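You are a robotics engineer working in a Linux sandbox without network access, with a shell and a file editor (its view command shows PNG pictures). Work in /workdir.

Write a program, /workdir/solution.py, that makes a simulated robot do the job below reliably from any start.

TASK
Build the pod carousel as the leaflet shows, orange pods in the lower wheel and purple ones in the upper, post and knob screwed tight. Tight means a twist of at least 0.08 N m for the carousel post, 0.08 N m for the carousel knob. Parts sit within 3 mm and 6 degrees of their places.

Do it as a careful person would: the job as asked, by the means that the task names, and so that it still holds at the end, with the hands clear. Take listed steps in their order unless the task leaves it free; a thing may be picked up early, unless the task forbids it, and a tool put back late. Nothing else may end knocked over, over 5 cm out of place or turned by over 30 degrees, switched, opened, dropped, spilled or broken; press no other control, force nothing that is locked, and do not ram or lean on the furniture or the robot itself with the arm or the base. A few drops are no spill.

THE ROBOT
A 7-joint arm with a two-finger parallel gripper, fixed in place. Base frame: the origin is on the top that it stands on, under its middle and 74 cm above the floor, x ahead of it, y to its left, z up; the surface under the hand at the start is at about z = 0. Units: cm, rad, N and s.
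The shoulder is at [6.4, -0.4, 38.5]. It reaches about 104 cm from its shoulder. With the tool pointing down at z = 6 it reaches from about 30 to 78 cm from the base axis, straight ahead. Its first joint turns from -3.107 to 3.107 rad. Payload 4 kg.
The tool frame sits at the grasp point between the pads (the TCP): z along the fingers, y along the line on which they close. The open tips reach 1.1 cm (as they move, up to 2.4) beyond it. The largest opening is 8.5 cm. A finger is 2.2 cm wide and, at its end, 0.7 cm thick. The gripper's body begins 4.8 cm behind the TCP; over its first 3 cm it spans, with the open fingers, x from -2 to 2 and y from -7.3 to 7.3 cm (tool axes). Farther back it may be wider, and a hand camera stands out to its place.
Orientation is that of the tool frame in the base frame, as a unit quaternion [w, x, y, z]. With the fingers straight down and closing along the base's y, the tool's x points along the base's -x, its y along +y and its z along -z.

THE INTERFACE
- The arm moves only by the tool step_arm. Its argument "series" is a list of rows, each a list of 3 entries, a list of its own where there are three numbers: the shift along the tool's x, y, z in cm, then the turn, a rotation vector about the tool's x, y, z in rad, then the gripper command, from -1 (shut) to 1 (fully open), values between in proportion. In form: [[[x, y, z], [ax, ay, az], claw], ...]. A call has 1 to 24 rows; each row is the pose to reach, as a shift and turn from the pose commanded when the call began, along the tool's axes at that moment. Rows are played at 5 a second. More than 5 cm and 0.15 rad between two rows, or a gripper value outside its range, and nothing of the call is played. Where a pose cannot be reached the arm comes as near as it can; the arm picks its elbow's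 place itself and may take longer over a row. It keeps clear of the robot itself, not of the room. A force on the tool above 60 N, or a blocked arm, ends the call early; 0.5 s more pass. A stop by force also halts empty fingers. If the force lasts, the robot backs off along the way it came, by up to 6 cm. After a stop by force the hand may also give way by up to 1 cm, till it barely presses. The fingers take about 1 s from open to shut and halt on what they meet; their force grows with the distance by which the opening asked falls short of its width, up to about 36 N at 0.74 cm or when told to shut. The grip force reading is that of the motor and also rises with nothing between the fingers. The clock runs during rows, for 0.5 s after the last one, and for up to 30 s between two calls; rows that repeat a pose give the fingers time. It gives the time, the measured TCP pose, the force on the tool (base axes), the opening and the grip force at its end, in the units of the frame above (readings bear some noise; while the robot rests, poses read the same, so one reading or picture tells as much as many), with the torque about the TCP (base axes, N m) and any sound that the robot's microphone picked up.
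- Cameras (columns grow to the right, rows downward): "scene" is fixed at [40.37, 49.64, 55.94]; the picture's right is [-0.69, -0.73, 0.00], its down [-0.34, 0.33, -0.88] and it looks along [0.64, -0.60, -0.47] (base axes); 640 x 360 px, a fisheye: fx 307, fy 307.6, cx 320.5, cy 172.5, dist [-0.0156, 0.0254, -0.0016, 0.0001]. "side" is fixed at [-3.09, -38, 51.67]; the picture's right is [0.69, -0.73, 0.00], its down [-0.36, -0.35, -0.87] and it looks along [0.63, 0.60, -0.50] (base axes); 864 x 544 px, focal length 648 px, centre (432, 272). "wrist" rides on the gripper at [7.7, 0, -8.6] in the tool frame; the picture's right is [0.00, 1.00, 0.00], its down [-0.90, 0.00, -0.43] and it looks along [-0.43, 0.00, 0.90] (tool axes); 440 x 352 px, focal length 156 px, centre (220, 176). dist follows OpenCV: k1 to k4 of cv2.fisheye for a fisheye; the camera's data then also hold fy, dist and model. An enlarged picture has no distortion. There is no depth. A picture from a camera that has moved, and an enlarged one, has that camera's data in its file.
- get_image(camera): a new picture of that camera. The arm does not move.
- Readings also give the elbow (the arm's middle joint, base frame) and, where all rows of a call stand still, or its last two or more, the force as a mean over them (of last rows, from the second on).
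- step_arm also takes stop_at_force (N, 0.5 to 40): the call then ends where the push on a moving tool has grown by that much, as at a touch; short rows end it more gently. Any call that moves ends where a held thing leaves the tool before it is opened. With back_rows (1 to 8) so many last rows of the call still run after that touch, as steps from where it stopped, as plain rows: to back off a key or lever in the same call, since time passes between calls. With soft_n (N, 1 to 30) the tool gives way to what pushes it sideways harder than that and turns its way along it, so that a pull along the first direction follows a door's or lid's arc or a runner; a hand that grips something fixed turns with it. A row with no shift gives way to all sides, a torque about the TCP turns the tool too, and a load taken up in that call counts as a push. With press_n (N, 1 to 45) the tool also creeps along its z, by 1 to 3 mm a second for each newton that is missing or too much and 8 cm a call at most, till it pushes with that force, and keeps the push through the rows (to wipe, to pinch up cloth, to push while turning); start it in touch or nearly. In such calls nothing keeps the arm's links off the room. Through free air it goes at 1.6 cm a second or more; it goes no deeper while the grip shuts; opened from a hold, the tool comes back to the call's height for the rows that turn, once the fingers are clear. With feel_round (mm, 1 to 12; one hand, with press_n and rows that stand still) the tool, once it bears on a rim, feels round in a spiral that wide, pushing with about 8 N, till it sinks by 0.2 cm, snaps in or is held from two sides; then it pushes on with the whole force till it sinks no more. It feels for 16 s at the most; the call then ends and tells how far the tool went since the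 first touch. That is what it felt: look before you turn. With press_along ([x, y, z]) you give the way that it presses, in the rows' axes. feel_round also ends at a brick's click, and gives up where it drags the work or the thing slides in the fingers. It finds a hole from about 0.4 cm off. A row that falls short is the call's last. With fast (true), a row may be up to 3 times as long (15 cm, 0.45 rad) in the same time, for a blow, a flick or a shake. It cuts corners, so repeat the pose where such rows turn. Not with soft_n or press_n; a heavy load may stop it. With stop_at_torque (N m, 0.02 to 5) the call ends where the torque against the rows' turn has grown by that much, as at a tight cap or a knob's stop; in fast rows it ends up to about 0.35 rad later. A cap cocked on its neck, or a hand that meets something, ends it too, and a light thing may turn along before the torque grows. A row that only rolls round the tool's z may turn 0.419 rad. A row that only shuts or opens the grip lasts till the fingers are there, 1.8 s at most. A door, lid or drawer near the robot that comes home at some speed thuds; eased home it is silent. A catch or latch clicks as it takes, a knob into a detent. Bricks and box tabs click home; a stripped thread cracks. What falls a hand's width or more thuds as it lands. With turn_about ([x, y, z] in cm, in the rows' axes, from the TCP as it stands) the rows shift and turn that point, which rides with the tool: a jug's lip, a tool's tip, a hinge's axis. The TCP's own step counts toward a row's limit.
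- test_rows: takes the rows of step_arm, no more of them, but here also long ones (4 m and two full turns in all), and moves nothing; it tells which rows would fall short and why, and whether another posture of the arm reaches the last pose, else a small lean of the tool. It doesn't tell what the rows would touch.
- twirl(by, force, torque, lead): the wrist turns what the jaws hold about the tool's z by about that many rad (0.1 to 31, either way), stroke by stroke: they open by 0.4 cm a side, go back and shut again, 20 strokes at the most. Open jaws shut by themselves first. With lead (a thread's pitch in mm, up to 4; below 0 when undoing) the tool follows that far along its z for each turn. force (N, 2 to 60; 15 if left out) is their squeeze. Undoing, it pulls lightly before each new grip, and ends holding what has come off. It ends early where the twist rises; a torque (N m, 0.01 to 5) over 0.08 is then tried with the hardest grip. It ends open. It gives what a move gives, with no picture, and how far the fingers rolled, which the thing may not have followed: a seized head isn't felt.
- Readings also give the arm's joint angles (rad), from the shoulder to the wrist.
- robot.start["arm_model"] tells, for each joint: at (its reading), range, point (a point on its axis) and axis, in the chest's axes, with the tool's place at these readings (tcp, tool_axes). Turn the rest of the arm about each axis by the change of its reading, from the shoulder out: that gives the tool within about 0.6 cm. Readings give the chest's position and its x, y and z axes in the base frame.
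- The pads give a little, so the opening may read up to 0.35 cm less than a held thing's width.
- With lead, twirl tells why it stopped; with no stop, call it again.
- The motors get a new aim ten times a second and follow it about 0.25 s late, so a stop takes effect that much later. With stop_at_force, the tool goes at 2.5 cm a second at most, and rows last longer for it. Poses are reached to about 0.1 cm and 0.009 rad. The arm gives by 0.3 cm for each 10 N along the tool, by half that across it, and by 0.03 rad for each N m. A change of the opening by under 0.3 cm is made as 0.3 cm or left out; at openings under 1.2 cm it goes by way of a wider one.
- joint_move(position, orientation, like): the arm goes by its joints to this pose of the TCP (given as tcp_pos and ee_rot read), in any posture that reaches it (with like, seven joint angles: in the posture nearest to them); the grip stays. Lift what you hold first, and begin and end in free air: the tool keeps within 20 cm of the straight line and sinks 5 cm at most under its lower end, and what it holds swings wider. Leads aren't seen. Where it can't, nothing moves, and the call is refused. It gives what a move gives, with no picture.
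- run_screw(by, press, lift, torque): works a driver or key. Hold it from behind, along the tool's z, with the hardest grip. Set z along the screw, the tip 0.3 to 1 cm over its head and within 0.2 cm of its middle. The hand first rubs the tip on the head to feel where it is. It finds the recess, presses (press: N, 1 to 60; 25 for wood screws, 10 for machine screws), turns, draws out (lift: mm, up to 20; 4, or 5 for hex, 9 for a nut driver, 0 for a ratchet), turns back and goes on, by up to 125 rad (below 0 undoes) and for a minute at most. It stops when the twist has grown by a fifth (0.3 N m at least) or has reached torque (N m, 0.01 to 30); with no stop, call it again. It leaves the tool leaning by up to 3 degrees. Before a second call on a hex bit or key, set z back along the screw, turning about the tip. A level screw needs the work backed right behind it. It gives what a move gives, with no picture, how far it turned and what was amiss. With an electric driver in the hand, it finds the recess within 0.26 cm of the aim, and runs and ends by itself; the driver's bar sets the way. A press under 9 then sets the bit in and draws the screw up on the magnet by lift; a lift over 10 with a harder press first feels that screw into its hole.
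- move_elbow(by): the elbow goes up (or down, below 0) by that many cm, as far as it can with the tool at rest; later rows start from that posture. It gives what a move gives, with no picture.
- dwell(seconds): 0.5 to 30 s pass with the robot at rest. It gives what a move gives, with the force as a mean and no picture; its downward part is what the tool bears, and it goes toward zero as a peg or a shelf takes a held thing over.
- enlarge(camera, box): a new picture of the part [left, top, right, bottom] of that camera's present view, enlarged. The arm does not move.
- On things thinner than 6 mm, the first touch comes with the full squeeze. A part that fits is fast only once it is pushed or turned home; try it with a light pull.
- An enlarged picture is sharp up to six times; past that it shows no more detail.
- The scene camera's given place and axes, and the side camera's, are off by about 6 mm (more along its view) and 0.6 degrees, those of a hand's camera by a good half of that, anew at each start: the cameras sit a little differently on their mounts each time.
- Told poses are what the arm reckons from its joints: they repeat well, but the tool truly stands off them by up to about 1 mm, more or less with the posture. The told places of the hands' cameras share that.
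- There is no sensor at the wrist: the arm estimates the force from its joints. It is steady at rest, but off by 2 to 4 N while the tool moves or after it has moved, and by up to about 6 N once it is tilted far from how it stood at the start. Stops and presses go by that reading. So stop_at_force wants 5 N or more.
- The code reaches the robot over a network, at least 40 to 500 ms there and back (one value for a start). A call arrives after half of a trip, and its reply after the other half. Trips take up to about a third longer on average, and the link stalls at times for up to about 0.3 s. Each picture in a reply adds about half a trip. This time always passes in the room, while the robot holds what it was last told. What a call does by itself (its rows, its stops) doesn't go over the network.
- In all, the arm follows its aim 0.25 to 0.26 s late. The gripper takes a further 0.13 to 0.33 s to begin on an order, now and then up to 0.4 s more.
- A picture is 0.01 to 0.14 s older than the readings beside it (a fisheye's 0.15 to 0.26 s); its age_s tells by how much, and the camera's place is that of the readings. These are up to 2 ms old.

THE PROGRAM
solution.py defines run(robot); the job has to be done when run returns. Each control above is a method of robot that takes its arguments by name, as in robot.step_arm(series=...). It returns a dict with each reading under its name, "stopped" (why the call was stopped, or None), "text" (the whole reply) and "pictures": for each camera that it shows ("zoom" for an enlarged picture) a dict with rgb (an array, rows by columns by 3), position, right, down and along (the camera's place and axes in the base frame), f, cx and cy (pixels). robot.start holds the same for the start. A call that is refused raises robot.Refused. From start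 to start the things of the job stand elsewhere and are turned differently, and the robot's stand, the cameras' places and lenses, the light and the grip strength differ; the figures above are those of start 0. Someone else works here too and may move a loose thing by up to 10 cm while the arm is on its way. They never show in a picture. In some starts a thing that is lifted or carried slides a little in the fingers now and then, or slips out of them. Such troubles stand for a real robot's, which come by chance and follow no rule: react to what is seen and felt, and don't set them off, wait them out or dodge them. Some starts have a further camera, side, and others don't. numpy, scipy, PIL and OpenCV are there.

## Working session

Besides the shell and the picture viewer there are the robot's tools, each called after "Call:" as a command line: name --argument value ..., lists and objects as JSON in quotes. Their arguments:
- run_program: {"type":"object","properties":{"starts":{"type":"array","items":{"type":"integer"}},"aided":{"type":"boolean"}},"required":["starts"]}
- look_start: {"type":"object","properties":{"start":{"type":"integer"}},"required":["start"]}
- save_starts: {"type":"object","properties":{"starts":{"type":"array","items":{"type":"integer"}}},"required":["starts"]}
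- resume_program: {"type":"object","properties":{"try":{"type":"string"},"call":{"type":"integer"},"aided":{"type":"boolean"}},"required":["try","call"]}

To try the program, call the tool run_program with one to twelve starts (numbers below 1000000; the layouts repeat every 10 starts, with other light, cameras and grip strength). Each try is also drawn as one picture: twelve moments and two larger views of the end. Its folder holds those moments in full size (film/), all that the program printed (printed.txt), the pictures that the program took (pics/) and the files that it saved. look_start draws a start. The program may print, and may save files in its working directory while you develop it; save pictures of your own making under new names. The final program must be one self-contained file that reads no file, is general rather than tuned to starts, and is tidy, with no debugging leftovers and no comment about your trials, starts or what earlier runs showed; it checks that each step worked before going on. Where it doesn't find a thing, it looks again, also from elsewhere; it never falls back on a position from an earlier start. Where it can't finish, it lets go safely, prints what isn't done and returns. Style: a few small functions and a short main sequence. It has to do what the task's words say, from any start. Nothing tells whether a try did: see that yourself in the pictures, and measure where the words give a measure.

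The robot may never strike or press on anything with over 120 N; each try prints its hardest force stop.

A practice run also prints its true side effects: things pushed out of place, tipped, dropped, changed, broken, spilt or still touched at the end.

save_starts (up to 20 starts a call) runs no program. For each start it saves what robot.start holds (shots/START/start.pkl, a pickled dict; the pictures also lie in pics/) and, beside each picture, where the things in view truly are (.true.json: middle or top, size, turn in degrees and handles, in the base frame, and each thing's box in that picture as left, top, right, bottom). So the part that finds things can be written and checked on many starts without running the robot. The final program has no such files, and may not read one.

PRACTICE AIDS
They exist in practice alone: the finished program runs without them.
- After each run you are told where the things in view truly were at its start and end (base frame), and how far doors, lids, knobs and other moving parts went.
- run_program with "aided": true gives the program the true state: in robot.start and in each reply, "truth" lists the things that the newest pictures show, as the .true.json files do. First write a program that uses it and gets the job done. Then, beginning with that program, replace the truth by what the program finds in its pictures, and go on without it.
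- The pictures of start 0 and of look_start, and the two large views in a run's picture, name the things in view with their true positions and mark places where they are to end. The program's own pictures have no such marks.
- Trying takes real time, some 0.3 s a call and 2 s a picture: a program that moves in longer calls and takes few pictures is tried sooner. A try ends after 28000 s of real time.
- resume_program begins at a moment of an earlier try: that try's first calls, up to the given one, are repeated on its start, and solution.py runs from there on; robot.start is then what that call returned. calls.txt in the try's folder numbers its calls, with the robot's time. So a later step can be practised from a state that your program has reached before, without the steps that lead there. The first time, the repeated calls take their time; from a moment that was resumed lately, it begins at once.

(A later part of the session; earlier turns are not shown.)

```bash
cd /workdir; ls; wc -l src/*.py; cat build.py
```

```text
build.py
dev.py
ds.py
dv.py
lib0.py
mont.py
pics
runs
shots
sl.py
solution.py
src
st.py
start0
tmp
v.py
  259 src/a_geom.py
  127 src/b_see.py
   87 src/c_find.py
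  112 src/d_room.py
  167 src/e_arm.py
  495 src/f_job.py
  101 src/z_dev.py
 1348 total
"""build.py [final] | [dev] [resume RUN STEP] [until N] [extra FILE]"""
import sys,glob,base64,zlib
a=sys.argv[1:]
src=''.join(open(f).read() for f in sorted(glob.glob('/workdir/src/[a-y]_*.py')))
if 'final' not in a:
    state='None'; until=int(a[a.index('until')+1]) if 'until' in a else 99
    if 'resume' in a:
        i=a.index('resume'); f=glob.glob(f'/workdir/runs/{a[i+1]}*/state_{a[i+2]}_call*.bin')[0]; print(f)
        state=repr(base64.b64encode(open(f,'rb').read()).decode()); state+='\nCALL0='+f.split('_call')[1][:-4]
    src+=f'\n\nCALL0=0\nSTATE={state}\nUNTIL={until}\n'+open('/workdir/src/z_dev.py').read()
    if 'extra' in a: src+=open(a[a.index('extra')+1]).read()
open('/workdir/solution.py','w').write(src)
compile(src,'solution.py','exec')
```

```bash
cd /workdir; cat src/a_geom.py src/b_see.py
```

```text
"""Builds the pod carousel, finding its parts with the wrist camera. Lengths are in cm, angles in rad."""
from collections import Counter
from dataclasses import dataclass
from functools import lru_cache
from itertools import product

import cv2
import numpy as np
from numpy.linalg import inv, norm
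from scipy.ndimage import binary_fill_holes
from scipy.optimize import least_squares
from scipy.spatial.transform import Rotation

X, Y, Z = np.eye(3)
DEG = np.pi / 180


class GiveUp(Exception):
    """The job cannot go on."""


class Retry(Exception):
    """A step went wrong and has to begin again."""


class Dropped(Retry):
    """The held part has left the fingers."""


# ---------------------------------------------------------------- poses (4 x 4 matrices, also in stacks)

def shift(v):
    v = np.asarray(v, float)
    pose = np.tile(np.eye(4), v.shape[:-1] + (1, 1))
    pose[..., :3, 3] = v
    return pose


def turn(axis, angle=1.0):
    v = np.asarray(angle, float)[..., None] * axis
    pose = shift(0 * v)
    pose[..., :3, :3] = Rotation.from_rotvec(v.reshape(-1, 3)).as_matrix().reshape(v.shape + (3,))
    return pose


def up(height):
    return shift(np.asarray(height, float)[..., None] * Z)


def carry(pose, points):
    return np.asarray(points) @ pose[..., :3, :3].swapaxes(-1, -2) + pose[..., None, :3, 3]


def place_of(pose):
    return pose[..., :3, 3]


def rotvec(pose):
    return Rotation.from_matrix(pose[:3, :3]).as_rotvec()


def heading(v):
    return np.arctan2(v[..., 1], v[..., 0])


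def circle(count):
    angle = np.arange(count) * 2 * np.pi / count
    return np.stack([np.cos(angle), np.sin(angle), 0 * angle], 1)


# ---------------------------------------------------------------- the parts

class Shape:
    """A part made of turned bodies, each given by its section as (radius, height) corners, anticlockwise.

    rests: the tilts in degrees at which it can lie, the usual one first.
    grip: how far up its axis it is held and how wide it is there.
    """

    def __init__(self, name, colour, section, rests=(0,), grip=None, cup=None):
        self.name, self.colour, self.rests, self.grip = name, colour, rests, grip
        bodies = [(np.zeros(3), section)] + [(at, cup) for at in (CUPS if cup else ())]
        self.height = max(z for _, z in section)
        self.cones = np.array([[*at[:2], *a, *b] for at, s in bodies for a, b in zip(s, s[1:] + s[:1]) if a[0] + b[0]])
        rims = [self.rim(at, *corners) for at, s in bodies for corners in zip(s[-1:] + s, s, s[1:] + s[:1]) if corners[1][0]]
        self.rims = [np.concatenate(column) for column in zip(*rims)]
        self.pieces = [np.vstack([[x, y, 0] + r * circle(20) + z * Z for r, z in ((r0, z0), (r1, z1))])
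                       for x, y, r0, z0, r1, z1 in self.cones if z1 > z0]
        self.pieces += [box((0, 3), (-0.5, 0.5), (0, 0.8)) @ turn(Z, k * 90 * DEG)[:3, :3] for k in range(4 if cup else 0)]
        self.hull = np.vstack(self.pieces)
        self.radius = norm(self.hull[:, :2], axis=1).max()

    @staticmethod
    def rim(at, before, corner, after):
        """Points round a corner of the section, their tangents, the normals on both sides and whether it is sharp."""
        ring = circle(max(16, int(30 * corner[0])))
        sides = [np.subtract(b, a) / norm(np.subtract(b, a)) for a, b in ((before, corner), (corner, after))]
        sharp = np.full(len(ring), sides[0] @ sides[1] < 0.8)
        return (at + corner[0] * ring + corner[1] * Z, np.cross(Z, ring), *(dz * ring - dr * Z for dr, dz in sides), sharp)

    def outline(self, eye):
        """Points and tangents of the edges that face an eye, all in the part's frame."""
        points, tangents, first, second, sharp = self.rims
        front = [((eye - points) * normal).sum(1) > 0 for normal in (first, second)]
        shown = (front[0] != front[1]) | (sharp & front[0])
        points, tangents = [points[shown]], [tangents[shown]]
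        for x, y, r0, z0, r1, z1 in self.cones:
            v = eye - [x, y, z0]
            cosine = ((z1 - z0) * r0 + (r1 - r0) * v[2]) / ((z1 - z0) * norm(v[:2]) + 1e-9)
            if z1 > z0 and abs(cosine) < 1:
                count = int(np.ceil(np.hypot(r1 - r0, z1 - z0) / 0.2))
                for angle in heading(v) + np.arccos(cosine) * np.array([-1, 1]):
                    out = np.cos(angle) * X + np.sin(angle) * Y
                    side = (r1 - r0) * out + (z1 - z0) * Z
                    points.append([x, y, z0] + r0 * out + np.outer((np.arange(count) + 0.5) / count, side))
                    tangents.append(np.tile(side / norm(side), (count, 1)))
        return np.vstack(points), np.vstack(tangents)

    def hides(self, points, eye):
        """Which of the points the part hides from an eye, all in the part's frame."""
        x, y, r0, z0, r1, z1 = self.cones.T[:, None]
        way = (eye - points) / norm(eye - points, axis=1, keepdims=True)
        px, py, pz, dx, dy, dz = (column[:, None] for column in (*points.T, *way.T))
        px, py, pz, dr, dh = px - x, py - y, pz - z0, r1 - r0, z1 - z0 + 1e-4
        radius, growth = r0 - 0.02 * np.sign(z1 - z0) + pz * dr / dh, dz * dr / dh
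        a, b, c = dx * dx + dy * dy - growth ** 2, px * dx + py * dy - radius * growth, px * px + py * py - radius ** 2
        with np.errstate(invalid='ignore', divide='ignore'):
            far = (np.sqrt(b * b - a * c) * np.array([-1, 1])[:, None, None] - b) / a
            along = (pz + far * dz) / dh
            return ((far > 0.1) & (along > 0) & (along < 1)).any((0, 2))


def box(*spans):
    return np.array(list(product(*spans)), float)


def tube(radius, height):
    return [(0.74, 0), (radius, 0), (radius, height), (0.74, height)]


def pod(name, colour):
    section = [(0, 0), (1.82, 0), (2.28, 4.32), (2.52, 4.32), (2.52, 4.42), (0, 4.42)]
    return Shape(name, colour, section, (0, 82, 180), (3.7, 4.8))


CUPS = 5.5 * circle(4)
FOOT = Shape('foot', 'black', [(0, 0), (5.8, 0), (6, 0.3), (6, 1), (1.6, 1.85), (0.4, 1.85), (0.4, 2.8), (0, 2.8)])
POST = Shape('post', 'grey', [(0, 0), (1.48, 0), (1.48, 1.4), (0.69, 1.4), (0.69, 11.77), (0.51, 12.1), (0.26, 12.1),
                              (0.26, 13.1), (0, 13.1)], (94, 0), (9, 1.4))
BEARING = Shape('bearing', 'brass', tube(1.88, 1.2), (0,), (0.6, 3.8))
WHEEL = Shape('wheel', 'green', tube(1.39, 2.4), (0,), (1.8, 2.8),
              cup=[(0, 0), (2.44, 0), (2.6, 1.62), (2.29, 1.62), (2.1, 0.37), (0, 0.37)])
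SLEEVE = Shape('sleeve', 'grey', tube(1.3, 4.4), (0, 90), (2.8, 2.6))
KNOB = Shape('knob', 'black', [(0, 0), (1, 0), (1, 1.2), (0.83, 1.83), (0.83, 2.6), (1.68, 3.13), (1.68, 4.24), (1.41, 4.8),
                               (0, 4.8)], (78, 0, 180), (3.7, 3.4))
PODS = ORANGE, PURPLE = pod('orange pod', 'orange'), pod('purple pod', 'purple')
SHAPES = [FOOT, POST, BEARING, WHEEL, SLEEVE, KNOB, ORANGE, PURPLE]


@dataclass(eq=False)
class Thing:
    shape: Shape
    pose: np.ndarray
    match: float = 0.0
    blur: float = 9.0

    def point(self, height):
        return carry(self.pose, [height * Z])[0]

    @property
    def middle(self):
        return self.point(self.shape.height / 2)

    @property
    def pieces(self):
        return [carry(self.pose, piece) for piece in self.shape.pieces]

    def hides(self, points, eye):
        back = inv(self.pose)
        return self.shape.hides(carry(back, points), carry(back, [eye])[0])


def resting(shape, tilt, yaw, xy):
    """The part lying on the table, its middle over xy."""
    pose = turn(Z, yaw) @ turn(Y, tilt * DEG) @ up(-shape.height / 2)
    return Thing(shape, shift([*xy[:2], -carry(pose, shape.hull)[:, 2].min()]) @ pose)


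# ---------------------------------------------------------------- the hand

LENS = shift([7.7, 0, -8.6]) @ turn(Y, -25.58 * DEG) @ turn(Z, 90 * DEG)
FOCAL, WIDE, HIGH = 156, 440, 352


def tip(opening):
    """How far the finger tips reach beyond the TCP."""
    return np.sqrt(5.75 ** 2 - (opening / 2 - 0.55) ** 2) - 3.3


def hand_boxes(opening):
    """The fingers, their links and the palm as spans along the tool's axes."""
    h, t = opening / 2, tip(opening)
    finger = [((-1.1, 1.1), (h, h + 0.7), (t - 3.75, t)), ((-0.8, 0.8), (h + 0.7, h + 1.35), (t - 3.75, t - 0.7)),
              ((-1.4, 1.4), (h, h + 3.2), (t - 5.5, t - 3.4)), ((-1.9, 1.9), (h, 6.3 + opening / 8.5), (-9, t - 5)),
              ((-1.9, 1.9), (0.6 * h, h), (-9, t - 5.6))]
    return [(x, (side * y[0], side * y[1]), z) for side in (-1, 1) for x, y, z in finger] + [((-1.9, 1.9), (-3.7, 3.7), (-9.3, -4.8))]


def skin(spans, spacing):
    """Points on the surface of a box."""
    lines = [np.linspace(a, b, int(np.ceil(abs(b - a) / spacing)) + 1) for a, b in spans]
    points = box(*lines)
    return points[np.isclose(points[..., None], spans).any((1, 2))]


@lru_cache(None)
def hand_points(opening):
    """Points on the whole hand, with its cameras and the wrist."""
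    fittings = [((-5.5, -3.3), (-1.7, 1.7), (-12.2, -8.7)), ((3.5, 9.8), (-1.4, 1.4), (-12, -8.6)),
                ((3.5, 7.8), (-4.4, 4.4), (-17, -14.2))]
    wrist = [(3.8 if z > -25 else 5) * circle(16) + z * Z for z in np.arange(-9.4, -36, -1.8)]
    return np.vstack([skin(spans, 0.75 if spans[0][1] < 1.2 else 1.4) for spans in hand_boxes(opening) + fittings] + wrist)


def pointing(yaw, lean):
    """The tool with its fingers down, then leant by lean toward yaw, the side that its camera is on."""
    return turn(Z, yaw) @ turn(Y, -np.asarray(lean)) @ turn(X, np.pi)


# ---------------------------------------------------------------- the arm's joints, with the elbow up

SHOULDER, UPPER_ARM, FOREARM, HAND = np.array([6.0, 0, 38.5]), 42.08, 31.43, 30.95


def joints(tool):
    wrist = place_of(tool) - HAND * tool[..., :3, 2] - SHOULDER
    elbow = np.arccos(np.clip(((wrist ** 2).sum(-1) - UPPER_ARM ** 2 - FOREARM ** 2) / (2 * UPPER_ARM * FOREARM), -1, 1))
    shoulder = (np.arctan2(norm(wrist[..., :2], axis=-1), wrist[..., 2])
                - np.arctan2(FOREARM * np.sin(elbow), UPPER_ARM + FOREARM * np.cos(elbow)))
    rest = turn(Y, -shoulder - elbow) @ turn(Z, -heading(wrist)) @ tool @ turn(Z, np.pi)
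    side = np.where(rest[..., 0, 2] < 0, -1, 1)
    return np.stack([heading(wrist), shoulder, 0 * elbow, elbow, -np.arctan2(side * rest[..., 1, 2], side * rest[..., 0, 2]),
                     side * np.arccos(rest[..., 2, 2].clip(-1, 1)), -np.arctan2(side * rest[..., 2, 1], -side * rest[..., 2, 0])], -1)


def tool_at(q):
    q = np.moveaxis(q, -1, 0)
    return (shift(SHOULDER) @ turn(Z, q[0]) @ turn(Y, q[1]) @ up(UPPER_ARM) @ turn(Z, -q[2]) @ turn(Y, q[3]) @ up(FOREARM)
            @ turn(Z, -q[4]) @ turn(Y, q[5]) @ turn(Z, np.pi - q[6]) @ up(HAND))


def strain(tools, rise):
    """The cost of moving straight up by rise from these poses: it grows near limits and the wrist's dead point."""
    heights = np.linspace(0, rise, int(rise / 3) + 2)
    q = joints(up(heights)[:, None] @ tools)
    spare = np.min([q[..., 3] - 0.3, 2.48 - q[..., 3], abs(q[..., 5]) - 0.3, 1.97 - abs(q[..., 5]), 2.85 - abs(q[..., 6]),
                    2.1 - q[..., 1], 2.9 - abs(q[..., 0])], (0, 1))
    smooth = abs(np.diff(q, axis=0)).max((0, 2)) < 0.4
    return np.where(smooth & (spare > 0), 4 * np.maximum(0.25 - spare, 0), np.inf)


# ---------------------------------------------------------------- pictures

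class View:
    """A wrist picture with its camera's pose, as logarithms of brightness, red over green and green over blue."""

    def __init__(self, picture, tool, opening, mount=np.eye(4), datum=np.eye(4)):
        self.told = shift(picture['position'])
        self.told[:3, :3] = np.transpose([picture['right'], picture['down'], picture['along']])
        self.focal, self.centre = picture['f'], np.array([picture['cx'], picture['cy']]) - 0.5
        self.tool, self.opening, self.camera = tool, opening, datum @ self.told @ mount
        logs = np.log(cv2.GaussianBlur(picture['rgb'].astype(np.float32), (0, 0), 0.7) + 4)
        self.image = np.dstack([logs.mean(2), logs[..., 0] - logs[..., 1], logs[..., 1] - logs[..., 2]])
        self.size = self.image.shape[:2]
        self.slopes = {}

    @property
    def eye(self):
        return place_of(self.camera)

    def project(self, points):
        v = carry(inv(self.camera), points)
        return self.centre + self.focal * v[..., :2] / np.maximum(v[..., 2:], 0.3)

    def on_level(self, pixel, z):
        ray = self.camera[:3, :3] @ [*(pixel - self.centre), self.focal]
        return self.eye + ray * (z - self.eye[2]) / min(ray[2], -1e-3)

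    def inside(self, pixels, margin=2):
        return ((pixels > margin) & (pixels < np.array(self.size[::-1]) - 1 - margin)).all(-1)

    def paint(self, pieces, grow=0):
        """The pixels that these convex pieces cover."""
        mask = np.zeros(self.size, np.uint8)
        for piece in pieces:
            corners = np.clip(self.project(piece), -3000, 3000) * 16
            cv2.fillConvexPoly(mask, cv2.convexHull(corners.astype(np.int32)), 1, cv2.LINE_8, 4)
        return widen(mask, grow)

    def hand_mask(self):
        return self.paint([carry(self.tool, box(*spans)) for spans in hand_boxes(self.opening)], 0.045 * self.focal)

    def behind_hand(self, points):
        back = inv(self.tool)
        start, eye = carry(back, points)[:, None, :, None], carry(back, [self.eye])[0][:, None]
        with np.errstate(invalid='ignore', divide='ignore'):
            cuts = (np.array(hand_boxes(self.opening)) - start) / (eye - start)
        return (np.maximum(cuts.min(3).max(2), 0) < cuts.max(3).min(2)).any(1)

    def edge(self, pixels, normals, blur):
        """From 0 to 1: how plain a step in colour lies across the normals at these pixels."""
        if blur not in self.slopes:
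            smooth = cv2.GaussianBlur(self.image * np.float32([1, 2.5, 2]), (0, 0), blur)
            self.slopes[blur] = [cv2.Sobel(smooth, -1, k, 1 - k, scale=(blur + 0.5) / 3.2) for k in (1, 0)]
        pixels = pixels.astype(np.float32)
        across = sum(cv2.remap(slope, pixels, None, cv2.INTER_LINEAR) * normals[:, k, None].astype(np.float32)
                     for k, slope in enumerate(self.slopes[blur]))
        step = np.sqrt(np.einsum('ijk,ijk->ij', across, across))
        return step / (step + 0.6)


def disc(radius):
    return cv2.getStructuringElement(cv2.MORPH_ELLIPSE, (2 * int(round(radius)) + 1,) * 2)


def widen(mask, pixels):
    return cv2.dilate(mask.astype(np.uint8), disc(pixels)) > 0


def visible_edges(view, things, others=()):
    """The things' edge points that the view shows, their normals in the picture, and their share of all edge points."""
    points, ahead = [], []
    for thing in things:
        at, tangent = thing.shape.outline(carry(inv(thing.pose), [view.eye])[0])
        points.append(carry(thing.pose, at))
        ahead.append(carry(thing.pose, at + 0.01 * tangent))
    some = slice(None, None, sum(map(len, points)) // 500 + 1)
    points, ahead = np.vstack(points)[some], np.vstack(ahead)[some]
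    own = ~np.any([thing.hides(points, view.eye) for thing in things], 0)
    points, ahead = points[own], ahead[own]
    pixels = view.project(points)
    shown = view.inside(pixels) & ~view.behind_hand(points)
    for other in others:
        shown &= ~other.hides(points, view.eye)
    way = (view.project(ahead) - pixels)[shown]
    return points[shown], way[:, ::-1] * [1, -1] / (norm(way, axis=1, keepdims=True) + 1e-12), shown.mean()


def fit(view, things, slack, others=(), axes=np.eye(4)):
    """Moves the things, as one body, onto the view's edges. Returns how well they then match.

    slack: how far they may be off, as three shifts and three turns along the axes.
    """
    random = np.random.default_rng(0)
    slack = np.array(slack, float)
    spread = np.diag(slack)
    for _ in range(5):
        points, normals, _ = visible_edges(view, things, others)
        if len(points) < 20:
            return 0.0
        frame = shift(things[0].middle - place_of(axes)) @ axes
        pixels = view.project(points)
        nudges = frame @ shift(np.eye(6, 3) * 1e-4) @ turn(np.eye(6, 3, -3) * 1e-4) @ inv(frame)
        motion = (view.project(carry(nudges, points)) - pixels) / 1e-4
        best = np.zeros(6)
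        for _ in range(3):
            tries = best + random.standard_normal((200, 6)) @ spread
            moves = np.tensordot(tries, motion, 1)
            reach = (moves * normals).sum(2).std(0).mean()
            blur = 2.0 ** np.clip(np.round(np.log2(reach / 2 + 1e-6)), 0, 3)
            elite = tries[np.argsort(-view.edge(pixels + moves, normals, blur).mean(1))[:30]]
            best = elite.mean(0)
            spread = np.linalg.cholesky(0.8 * np.cov(elite.T) + 0.2 * spread.T @ spread + 1e-14 * np.eye(6)).T
        for thing in things:
            thing.pose = frame @ shift(best[:3]) @ turn(best[3:]) @ inv(frame) @ thing.pose
    return match(view, things, others)


def match(view, things, others=()):
    """From 0 to 1: how well the things' edges lie on those of the view."""
    points, normals, _ = visible_edges(view, things, others)
    if len(points) < 20:
        return 0.0
    gap = max(2.0, 0.09 * view.focal / norm(things[0].middle - view.eye))
    before, at, after = view.edge(view.project(points) + np.multiply.outer([-gap, 0, gap], normals), normals, 1.0)
    return float(np.mean((at > 0.1) & (at > before) & (at > after)) + at.mean() + np.percentile(at, 25)) / 3
```

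```bash
cd /workdir; cat src/c_find.py src/d_room.py
```

```text
# ---------------------------------------------------------------- finding things

def tints(view, wood):
    """For each colour of the parts, how far each pixel leans toward it: about 0 on the table, 1 on such a part."""
    smooth = cv2.GaussianBlur(view.image, (0, 0), 0.7)
    red, yellow = smooth[..., 1] - wood[0], smooth[..., 2] - wood[1]
    grey, warm = -red / 0.26 - yellow / 0.48, red / 0.4 + yellow
    return {'grey': grey, 'black': grey, 'orange': warm, 'brass': warm,
            'green': np.minimum(-red / 0.4, (yellow - red) / 0.28), 'purple': np.minimum(red - yellow, -yellow) / 0.55}


def has_colour(view, thing, wood, tint):
    """Whether the thing's place in the view has its colour, and the surroundings have not."""
    scale = view.focal / norm(thing.middle - view.eye)
    mask = view.paint(thing.pieces)
    around = widen(mask, scale) & ~widen(mask, 0.3 * scale)
    light, red, yellow = np.median(view.image[mask], 0) - [np.median(view.image[around, 0]), *wood]
    inner, outer = (np.percentile(tint[thing.shape.colour][area], share) for area, share in ((mask, 80), (around, 70)))
    shade = {'orange': red > 0.42 * yellow, 'brass': red < 0.42 * yellow, 'black': light < -0.45, 'grey': light > -0.75}
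    return outer < 0.55 and inner - outer > 0.45 and shade.get(thing.shape.colour, True)


def blobs(mask, least):
    count, labels, stats, _ = cv2.connectedComponentsWithStats(mask.astype(np.uint8))
    return [labels == k for k in range(1, count) if stats[k, cv2.CC_STAT_AREA] >= least]


def guesses(view, blob, shape, tilt):
    """The two likeliest ways in which the part, at this tilt, could lie so as to make the blob."""
    pixels = np.argwhere(blob)[:, ::-1]
    centre, main = pixels.mean(0), np.linalg.eigh(np.cov(pixels.T))[1][:, 1]
    yaw = heading(view.on_level(centre + main, 1) - view.on_level(centre, 1))
    turns = range(0, 90, 10) if shape is WHEEL else range(0, 360, 180 if shape is POST else 30) if tilt % 180 else [0]
    shares = (0.3, 0.4, 0.5, 0.6) if shape is POST else (0.6,) if len(turns) > 1 else (0.4, 0.6, 0.8, 1)
    found = []
    for extra, share in product(turns, shares):
        thing = resting(shape, tilt, yaw + extra * DEG, (0, 0))
        anchor = thing.point((1 - share if tilt == 180 else share) * shape.height)
        thing.pose = shift(view.on_level(centre, anchor[2]) - anchor) @ thing.pose
        scale = view.focal / norm(thing.middle - view.eye)
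        mask = view.paint(thing.pieces)
        if scale < (1.8 if shape is FOOT else 4) or not (0.15 if shape.colour == 'grey' else 0.3) < len(pixels) / (mask.sum() + 1) < 1.6:
            break
        if widen(mask, 0.6 * scale)[blob].mean() > 0.85:
            points, normals, share_seen = visible_edges(view, [thing])
            if share_seen > 0.85:
                found.append((view.edge(view.project(points)[None], normals, 2.0).mean(), extra, thing))
    found.sort(key=lambda guess: -guess[0])
    return [thing for _, _, thing in found[:1] + [guess for guess in found if guess[1] != found[0][1]][:1]]


def settle(view, thing, slack, others=()):
    """Fits a thing that lies on the table: along it, across it and in its turn. Returns how well it matches."""
    lying = abs(thing.pose[2, 2]) < 0.7
    long = 2.5 if lying and thing.shape is POST else 1
    spin = slack / (0.5 * thing.shape.height) if lying else slack / 4 if thing.shape is WHEEL else 0
    thing.match = fit(view, [thing], [slack * long, slack, 0, 0, 0, spin], others, turn(Z, heading(thing.pose[:3, 2])))
    thing.blur = norm(thing.middle - view.eye) / view.focal
    return thing.match


def detect(view, wood, hidden, known, wanted):
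    """The parts in the view, apart from the known ones and hidden pixels. wanted: pairs of shape and tilt."""
    tint = tints(view, wood)
    plain = (tint['green'] < 0.5) & (tint['purple'] < 0.5)
    dark = view.image[..., 0] < np.median(view.image[..., 0]) - 0.5
    seeds = [(tint['green'] > 0.5, ['green']), (tint['purple'] > 0.5, ['purple']), (tint['brass'] > 0.6, ['orange', 'brass']),
             (plain & dark & (tint['grey'] > 0.5), ['black']), (plain & (tint['grey'] > 0.7), ['black', 'grey']),
             (plain & (tint['grey'] > 0.35), ['grey'])]
    scale = view.focal / view.eye[2]
    masks = [view.paint(thing.pieces, 0.4 * scale) for thing in known]
    found = []
    for seed, colours in seeds:
        seed = cv2.morphologyEx((seed & ~hidden).astype(np.uint8), cv2.MORPH_CLOSE, np.ones((3, 3)))
        for blob in blobs(binary_fill_holes(seed) if len(blobs(seed, 30000)) == 0 else seed, max(15, 1.2 * scale ** 2)):
            around = widen(blob, 1.2 * scale) & ~widen(blob, 0.4 * scale) & ~hidden
            if (tint['grey'][around] < 0.55).sum() <= 0.45 * around.sum() or any(mask[blob].mean() > 0.85 for mask in masks):
                continue
            fits = [thing for shape, tilt in wanted if shape.colour in colours for thing in guesses(view, blob, shape, tilt)
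                    if settle(view, thing, 0.3) > 0.25 and settle(view, thing, 0.1) > 0.33
                    and view.paint(thing.pieces, 3)[blob].mean() > 0.8 and has_colour(view, thing, wood, tint)]
            if fits:
                found.append(max(fits, key=lambda thing: thing.match))
                masks.append(view.paint(found[-1].pieces, 0.4 * scale))
    return found


# ---------------------------------------------------------------- what stands where

REACH, CELL = 125, 0.25
GROUND = box(np.arange(-REACH, REACH) + 0.5, np.arange(-REACH, REACH) + 0.5, [0])
TALL = np.where(norm(GROUND, axis=1) < 52, 28, 70)
ROBOT = [box((-12, 12), (-13.5, 22.5), (0, 10.5)), np.vstack([[6, 0, z] + 6.5 * circle(16) for z in (0, 45)])]


def as_map(values):
    return values.reshape(2 * REACH, -1).astype(np.uint8)


class Room:
    """The loose parts, the carousel so far, and which squares of the table have been seen bare."""

    def __init__(self, stack, wood):
        self.stack, self.wood = stack, wood
        self.loose, self.doubted, self.upset = [], [], set()
        self.last_seen = stack[0].middle if stack else None
        self.oddness, self.weight = np.ones(len(GROUND)), np.full(len(GROUND), 1e-9)
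        self.table = self.floor = np.zeros(len(GROUND), bool)

    def see(self, view, held=()):
        """Takes in a picture: forgets what has gone, adds what is new and marks the bare table."""
        scale = view.focal / view.eye[2]
        pieces = [piece for thing in [*self.stack, *held] for piece in thing.pieces]
        hidden = view.hand_mask() | view.paint(pieces, 0.6 * scale)
        tint = tints(view, self.wood)
        odd = np.max([tint['grey'], tint['green'], tint['purple'], tint['brass'] - 0.3], 0)
        for thing in list(self.loose):
            mask = view.paint(thing.pieces)
            if mask.sum() > 60 and view.inside(view.project(np.vstack(thing.pieces))).all() and not hidden[mask].any():
                if np.mean(odd[mask] > 0.4) < 0.05:
                    self.loose.remove(thing)
        sharp = [thing for thing in self.loose if thing.blur < 1.3 * norm(thing.middle - view.eye) / view.focal]
        wanted = [(shape, tilt) for shape in SHAPES[1:] for tilt in shape.rests[:None if shape in self.upset else 1]]
        for thing in detect(view, self.wood, hidden, sharp + self.doubted, wanted):
            self.add(thing)
        covered = view.paint([piece for thing in self.loose + self.stack for piece in thing.pieces], 0.6 * scale)
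        pixels = view.project(GROUND)
        near = np.flatnonzero(view.inside(pixels) & (norm(GROUND - view.eye, axis=1) < 2.2 * view.eye[2]))
        column, row = pixels[near].round().astype(int).T
        weight = view.eye[2] ** 2 / norm(GROUND[near] - view.eye, axis=1) ** 4 * np.where(covered, 0.01, ~hidden)[row, column]
        self.weight[near] += weight
        self.oddness[near] += (np.where(covered, 0.2, odd.clip(0, 1))[row, column] - self.oddness[near]) * weight / self.weight[near]

    def add(self, thing):
        rivals = [old for old in self.loose if norm(old.middle - thing.middle) < (5 if old.shape is thing.shape is POST else 3)]
        if all(thing.match > old.match - 0.1 * (old.shape is thing.shape) for old in rivals):
            self.loose = [old for old in self.loose if old not in rivals] + [thing]

    def like(self, part):
        """The loose things of the part's shape at the part's place."""
        return [thing for thing in self.loose if thing.shape is part.shape and norm(thing.middle - part.middle) < 2.5]

    def find_edges(self):
        """Outlines the table, and the floor before it: beyond the edge near the robot, where no wall can stand."""
        distance = norm(GROUND, axis=1)
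        wood = cv2.morphologyEx(as_map((self.oddness < 0.22) & (distance > 22)), cv2.MORPH_OPEN, disc(2))
        bare, tiled = np.any(blobs(wood, 150), 0).ravel(), (self.oddness > 0.25) & (self.oddness < 0.85)
        beyond = (GROUND @ circle(180).T).astype(np.float32)
        beyond -= beyond[bare].max(0)
        length = np.minimum((beyond[bare] > -4).sum(0), (abs(beyond[tiled] - 2) < 2).sum(0))
        front = np.argmax(length * (beyond[distance.argmin()] > -35))
        self.table = beyond.max(1) < 1
        self.floor = (beyond[:, front] > -1) & (beyond[:, [front - 45, front - 135]].max(1) < 0)

    def relief(self, without=None):
        pieces = [piece for thing in self.loose + self.stack if thing is not without for piece in thing.pieces]
        return Relief(ROBOT + pieces, ((self.oddness > 0.45) | ~self.table) & ~self.floor)

    def clearings(self):
        """For each square of the table, the distance to anything but bare table."""
        free = (self.oddness < 0.33) & (self.relief().at(GROUND, 1) == 0) & self.table & ~self.floor
        return cv2.distanceTransform(cv2.medianBlur(as_map(free), 3), cv2.DIST_L2, 5).ravel()


class Relief:
    """Heights over the table: of known things, widened by three margins, and of whatever may stand on unknown ground."""

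    def __init__(self, pieces, odd):
        cells = int(2 * REACH / CELL)
        heights = np.zeros((cells, cells), np.float32)
        for piece in sorted(pieces, key=lambda piece: piece[:, 2].max()):
            corners = ((piece[:, 1::-1] + REACH) / CELL - 0.5) * 16
            cv2.fillConvexPoly(heights, cv2.convexHull(corners.astype(np.int32)), float(piece[:, 2].max()), cv2.LINE_8, 4)
        odd = cv2.medianBlur(as_map(odd), 3)
        odd[REACH - 14:REACH + 14, REACH - 15:REACH + 24] = 0
        large = cv2.morphologyEx(cv2.morphologyEx(odd, cv2.MORPH_CLOSE, disc(2)), cv2.MORPH_OPEN, disc(3))
        unknown = np.maximum(5 * odd, as_map(TALL) * large).astype(np.float32)
        self.maps = [heights] + [cv2.dilate(heights, disc(margin / CELL)) for margin in (0.5, 1.25)]
        self.maps += [cv2.resize(cv2.dilate(unknown, disc(margin)), heights.shape, interpolation=cv2.INTER_NEAREST)
                      for margin in (0, 2)]

    def at(self, points, layer):
        index = ((points[..., :2] + REACH) / CELL).astype(int).clip(0, len(self.maps[0]) - 1)
        return self.maps[layer][index[..., 0], index[..., 1]]

    def crowding(self, points):
        """For each set of points: infinite if it touches something known, else a cost for coming near things."""
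        z = points[..., 2]
        sunk = [self.at(points, layer) - z for layer in range(5)]
        cost = 1.5 * (sunk[1].max(-1) > -0.08) + 0.5 * (sunk[2].max(-1) > -0.08)
        cost += sum(weight * np.sqrt(np.maximum(depth, 0).sum(-1)) for weight, depth in zip((1.0, 0.1), sunk[3:]))
        return np.where(sunk[0].max(-1) > -0.08, np.inf, cost)

    def danger(self, points):
        """How deep points in transit come into the space that is to be left over things."""
        known, unknown = (np.maximum(self.at(points, layer) + 1.2 - points[..., 2], 0).max() for layer in (2, 4))
        return 10 * known + unknown
```

```bash
cd /workdir; cat src/e_arm.py src/z_dev.py
```

```text
# ---------------------------------------------------------------- moving and looking

class Arm:
    """The robot, with the pose it was last told and the part it holds.

    mount: the camera's true pose in its told one. datum: the robot's frame in one whose z is 0 on the table.
    """

    def __init__(self, robot, room):
        self.robot, self.room, self.held, self.claw = robot, room, None, 1.0
        self.mount = self.datum = np.eye(4)
        self.read(robot.start)
        self.aim = self.pose

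    def read(self, reply):
        w, x, y, z = reply['ee_rot']
        self.pose = self.datum @ shift(reply['tcp_pos']) @ turn(Rotation.from_quat([x, y, z, w]).as_rotvec())
        self.q, self.opening = np.array(reply['joint angles']), reply['opening']

    def finish(self, reply, goal):
        """Takes in the reply to a move; tells whether the goal was reached."""
        self.read(reply)
        arrived = not reply['stopped'] and close(goal, self.pose, 0.3, 0.025)
        self.aim = goal if arrived else self.pose
        if self.held and ('left the tool' in reply['text'] or self.opening < self.held.shape.grip[1] - 0.55):
            self.lose()
        return arrived

    def lose(self):
        shape, self.held = self.held.shape, None
        self.room.upset.add(shape)
        self.room.last_seen = place_of(self.pose) * [1, 1, 0]
        raise Dropped(f'the {shape.name} left the fingers')

    @property
    def load(self):
        return [Thing(self.held.shape, self.pose @ self.held.pose)] if self.held else []

    def body(self):
        """Points on the hand and on what it holds, in the tool's frame."""
        hand = hand_points(round(self.opening, 1))
        return np.vstack([hand, carry(self.held.pose, self.held.shape.hull)]) if self.held else hand

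    def line(self, goal, force=None, step=3.0):
        """Moves straight to a pose, stopping at a touch if a force is given; tells whether it got there."""
        start, way = self.aim, inv(self.aim) @ goal
        count = int(max(norm(place_of(way)) / step, norm(rotvec(way)) / 0.12)) + 1
        shares = np.arange(1, count + 1)[:24] / count
        rows = [[(place_of(way) * share).tolist(), (rotvec(way) * share).tolist(), self.claw] for share in shares]
        reply = self.robot.step_arm(series=rows, **({'stop_at_force': force} if force else {}))
        if count <= 24:
            return self.finish(reply, goal)
        return self.finish(reply, start @ shift(rows[-1][0]) @ turn(rows[-1][1])) and self.line(goal, force, step)

    def grip(self, opening):
        self.claw = float(np.clip(opening / 4.25 - 1, -1, 1))
        self.finish(self.robot.step_arm(series=[[[0, 0, 0], [0, 0, 0], self.claw]] * 2), self.aim)

    def swing(self, q):
        """Goes to a posture by the joints."""
        pose = tool_at(q)
        x, y, z, w = Rotation.from_matrix(pose[:3, :3]).as_quat().tolist()
        position = place_of(inv(self.datum) @ pose).tolist()
        try:
            reply = self.robot.joint_move(position=position, orientation=[w, x, y, z], like=q.tolist())
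        except self.robot.Refused:
            raise Retry('a move was refused') from None
        if not self.finish(reply, pose) and reply['stopped']:
            raise Retry('the arm was stopped on its way')

    def route(self, goal):
        """The lowest way to a pose that clears everything: where to rise to, and the postures to go by from there."""
        relief, body, options = self.room.relief(), self.body(), []
        for level in range(0, 50, 2):
            start, end = lifted(self.aim, level), lifted(goal, level)
            for way in ways(self.q if start is self.aim else joints(start), joints(end), bool(self.held)):
                danger = relief.danger(carry(tool_at(np.linspace(way[:-1], way[1:], 9)[1:-1].reshape(-1, 7)), body))
                options.append((danger + 0.01 * level, start, way[1:]))
                if not danger:
                    return start, way[1:]
        return min(options, key=lambda option: option[0])[1:]

    def travel(self, goal):
        if not close(self.aim, goal):
            start, postures = self.route(goal)
            if start is not self.aim:
                self.line(start)
            for q in postures:
                self.swing(q)
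        if not close(self.aim, goal, 0.01, 0.001) and not self.line(goal):
            raise Retry('the arm fell short')

    def carry_to(self, goal):
        """Travels with a load; if the goal is high up, keeps the load low until it is close by."""
        relief, body, back = self.room.relief(), self.body(), place_of(self.aim - goal) * [1, 1, 0]
        rise = carry(goal, body)[:, 2].min() - 6
        if rise > 4 and self.aim[2, 3] < goal[2, 3] - 4:
            for distance, angle in product((14, 17, 20, 24), (0, 25, -25, 50, -50)):
                stop = shift(carry(turn(Z, angle * DEG), [back])[0] * distance / (norm(back) + 0.1) - rise * Z) @ goal
                if distance < norm(back) - 3 and strain(stop[None], rise) < 9 and not relief.danger(carry(stop, body)):
                    self.travel(stop)
                    break
        self.travel(goal)

    def picture(self, frame=None):
        reply = self.robot.enlarge(camera='wrist', box=frame) if frame else self.robot.get_image(camera='wrist')
        return View(reply['pictures']['zoom' if frame else 'wrist'], self.pose, self.opening, self.mount, self.datum)

    def zoom(self, things, margin=1.2):
        """An enlarged picture of these things."""
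        points = carry(inv(self.pose @ LENS @ self.mount), np.vstack([piece for thing in things for piece in thing.pieces]))
        size = np.array([WIDE, HIGH])
        pixels = (size / 2 + FOCAL * points[:, :2] / np.maximum(points[:, 2:], 1)).clip(0, size)
        low, high = pixels.min(0), pixels.max(0)
        half = size / 2 * np.clip(((high - low + 2 * margin * FOCAL / norm(points.mean(0))) / size).max(), 1 / 6, 0.99)
        centre = np.clip((low + high) / 2, half, size - half)
        return self.picture([*(centre - half).tolist(), *(centre + half).tolist()])

    def effort(self, tools):
        return 0.25 * norm((joints(tools) - self.q) * [1, 1, 1, 1, 1, 1, 0.5], axis=-1)

    def look_at(self, point, eyes, distances=(21, 26, 32)):
        """Brings the camera safely over a point, on another side than the eyes used so far, and adds it to these."""
        options = box(np.arange(0, 360, 20) * DEG, np.array([0, 25, 50, -25]) * DEG, distances, np.array([-10, 8]) * DEG)
        yaw, lean, distance, inward = options.T
        aims = place_of(LENS) + distance[:, None] * (np.outer(np.cos(inward), Z) - np.outer(np.sin(inward), X))
        tools = shift(point) @ pointing(yaw, lean) @ shift(-aims)
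        slant = (place_of(tools @ LENS) - point) / distance[:, None]
        cost = strain(tools, 0) + self.effort(tools) + 0.08 * distance + 4 * (1 - slant[:, 2])
        for eye in eyes:
            cost += 3 * (slant @ (eye - point) / norm(eye - point) > 0.95)
        if self.held:
            cost += 2 * (inward > 0)
        relief, body = self.room.relief(), self.body()
        for tool in tools[np.argsort(cost)[:np.isfinite(cost).sum()]]:
            if not relief.danger(carry(tool, body) - 1.5 * Z):
                self.travel(tool)
                eyes.append(place_of(tool @ LENS))
                return True
        return False


def close(pose, other, distance=1.2, angle=0.15):
    way = inv(pose) @ other
    return norm(place_of(way)) < distance and norm(rotvec(way)) < angle


def lifted(pose, level):
    """The pose raised straight up toward a level, as far as the arm can follow."""
    for rise in np.arange(level - pose[2, 3], 0.5, -2):
        if np.isfinite(strain(pose[None], rise)[0]):
            return up(rise) @ pose
    return pose


def ways(start, end, also_straight):
    """Chains of postures from one to another: with the joints turning evenly, and with the tool going straight."""
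    sweep = abs(end - start)[:6].max()
    yield np.linspace(start, end, int(sweep / 0.8) + 2)
    if also_straight:
        tools = tool_at(np.linspace(start, end, int(max(sweep / 0.5, abs(end - start)[6])) + 2))
        tools[:, :3, 3] = np.linspace(*place_of(tools[[0, -1]]), len(tools))
        way = np.vstack([start, joints(tools[1:])])
        if np.isfinite(strain(tools[1:], 0)).all() and abs(np.diff(way, axis=0)).max() < 1.2:
            yield way

# ---- development harness (never part of the final program)
import pickle, zlib, base64, time, traceback, io, json
np.set_printoptions(precision=2, suppress=True, linewidth=200)
NAMES={'carousel foot':FOOT,'carousel post':POST,'brass bearing':BEARING,'pod wheel':WHEEL,'spacer sleeve':SLEEVE,'carousel knob':KNOB,'hazelnut coffee pod':ORANGE,'espresso coffee pod':PURPLE}
class D: n=CALL0; t=0; pic=0; truth=[]; f=None; views=[]; depth=0; arm=None; step=0
def log(*a):
    if D.f is None: D.f=open('trace.txt','w')
    print('%d %.0f'%(D.n,D.t),' '*D.depth,*a,file=D.f); D.f.flush()
class Proxy:
    def __init__(s,r): s._r=r; s.start=r.start; s.Refused=r.Refused
    def __getattr__(s,name):
        def call(**k):
            try: r=getattr(s._r,name)(**k)
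            except s._r.Refused as e:
                D.n+=1; log('REFUSED',name,str(e)[:300]); raise
            D.n+=1; D.t=r.get('time',D.t)
            if r.get('truth'): D.truth=r['truth']
            if name in('get_image','enlarge'): D.pic+=1
            else:
                extra=' '.join(f'{a}={b}' for a,b in k.items() if a not in('series','position','orientation','like'))
                first=r['text'].split('\n')[0]
                note=(r['stopped'] or '')+(' | '+r['text'].split('time:')[0].replace('\n',' ')[:260] if not first.startswith('time') else '')
                log('.',name[:5],extra,'p',np.array(r['tcp_pos']),'F',np.array(r['contact_force']).round(1),'o',r['opening'],'g',r['finger_force'],note)
            return r
        return call
def desc(T): return 'yaw%d lean%d'%(np.degrees(heading(np.cross(Z,T[:3,1]))),np.degrees(np.arctan2(T[2,0],-T[2,2])).round())
def err(thing):
    c=[t for t in D.truth if NAMES.get(t['name']) is thing.shape]
    if not c: return ''
    t=min(c,key=lambda t:norm(thing.middle-t['centre']))
    return 'err%s tilt %.0f/%s'%(thing.middle-t['centre'],np.degrees(np.arccos(thing.pose[2,2].clip(-1,1))),t.get('tilt'))+(' yaw %.0f/%s'%(np.degrees(heading(thing.pose[:3,0]))%90,round(t['yaw']%90)) if thing.shape is WHEEL else '')
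def show(v):
    if isinstance(v,Thing): return '<%s %s m%.2f>'%(v.shape.name,v.middle,v.match)
    if isinstance(v,Shape): return v.name
    if isinstance(v,np.ndarray) and v.shape==(4,4): return '%s %s'%(v[:3,3],desc(v))
    if isinstance(v,(tuple,list)): return '('+', '.join(map(show,v[:8]))+')'
    if isinstance(v,(float,np.floating)): return '%.2f'%v
    if isinstance(v,(np.ndarray,int,bool,str,np.bool_)) or v is None: return str(v)[:60]
    return ''
def traced(name,after=None):
    if name not in globals(): return
    f=globals()[name]
    def g(*a,**k):
        log(name,*filter(None,map(show,a))); D.depth+=1
        try: r=f(*a,**k)
        except Exception as e: D.depth-=1; log('!!',name,type(e).__name__,e); raise
        D.depth-=1
        if r is not None or after: log('=',name,show(r),after(r,*a) if after else '')
        return r
    globals()[name]=g
_pic=Arm.picture
def picture(self,*a,**k):
    v=_pic(self,*a,**k); v.number=D.pic
    D.views.append(dict(n=D.n,pic=D.pic,tool=v.tool,opening=v.opening,told=v.told,camera=v.camera,truth=D.truth,fits=[],step=D.step,
        load=[(t.shape.name,t.pose) for t in self.load],stack=[(t.shape.name,t.pose) for t in self.room.stack],loose=[(t.shape.name,t.pose) for t in self.room.loose],wood=self.room.wood)); v.record=D.views[-1]
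    return v
Arm.picture=picture
_fit=fit
def fit(view,things,*a,**k):
    before=[(t.shape.name,t.pose) for t in things]
    m=_fit(view,things,*a,**k)
    if hasattr(view,'record'): view.record['fits'].append((m,[(t.shape.name,t.pose) for t in things],before))
    D.match=m
    return m
for _n in 'locate_carousel bring find_foot examine take set_aside screw mount release search plan_grasp lower inspect tidy_up align_wheels verify recover'.split(): traced(_n)
traced('calibrate',lambda r,arm,foot:'mount %s %s foot %s'%(arm.mount[:3,3],np.degrees(rotvec(arm.mount)),foot.middle))
traced('survey',lambda r,arm:'; '.join(map(show,arm.room.loose)))
traced('confirm',lambda r,*a:'pic%d m%.2f '%(D.pic,D.match)+(err(r) if r else ''))
for _n in('check_hold','measure_hold'): traced(_n,lambda r,arm,*a:'pic%d m%.2f hold %s axis %s '%(D.pic,D.match,inv(arm.pose)[:3]@[*arm.load[0].point(arm.held.shape.grip[0]),1],arm.held.pose[:3,2])+err(arm.load[0]))
traced('sight_carousel',lambda r,arm,*a:'pic%d m%.2f %s '%(D.pic,D.match,arm.room.stack[0].pose[:2,3])+' '.join(err(t) for t in arm.room.stack if t.shape in(FOOT,WHEEL)))
class Pick(pickle.Pickler):
    def persistent_id(s,o): return o.name if isinstance(o,Shape) else None
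    def reducer_override(s,o):
        return NotImplemented
def dump(arm):
    pack=lambda v:('T',v.shape.name,v.pose,{k:w for k,w in v.__dict__.items() if k not in('shape','pose')}) if isinstance(v,Thing) else ('S',v.name) if isinstance(v,Shape) else ('L',type(v).__name__,[pack(w) for w in v]) if isinstance(v,(list,set)) else ('V',v.astype(np.float32) if isinstance(v,np.ndarray) and v.size>999 else v)
    return zlib.compress(pickle.dumps([{k:pack(v) for k,v in o.__dict__.items() if k not in('robot','room')} for o in(arm,arm.room)]))
def undump(b,arm):
    BY={s.name:s for s in SHAPES}
    un=lambda v:Thing(BY[v[1]],v[2],**v[3]) if v[0]=='T' else BY[v[1]] if v[0]=='S' else {'list':list,'set':set}[v[1]](map(un,v[2])) if v[0]=='L' else v[1]
    for o,d in zip((arm,arm.room),pickle.loads(zlib.decompress(b))): o.__dict__.update({k:un(v) for k,v in d.items()})
class Halt(BaseException): pass
_install,_survey=install,survey
def survey(arm):
    D.arm=arm
    if STATE: undump(base64.b64decode(STATE),arm)
    else: _survey(arm)
def install(arm,shape,*a):
    D.step=len(arm.room.stack)
    open('state_%d_call%d.bin'%(D.step,D.n),'wb').write(dump(arm))
    if D.step>UNTIL: raise Halt
    log('======== install',D.step,shape.name,'cpu %.0f'%time.process_time())
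    return _install(arm,shape,*a)
_run=run
def run(robot):
    try: _run(Proxy(robot))
    except Halt: pass
    except Exception: print(traceback.format_exc()[-1500:]); log(traceback.format_exc())
    log('end cpu %.0f'%time.process_time()); print('calls',D.n,'pics',D.pic,'time',D.t,'cpu %.0f'%time.process_time())
    pickle.dump(D.views,open('views.pkl','wb'))
```

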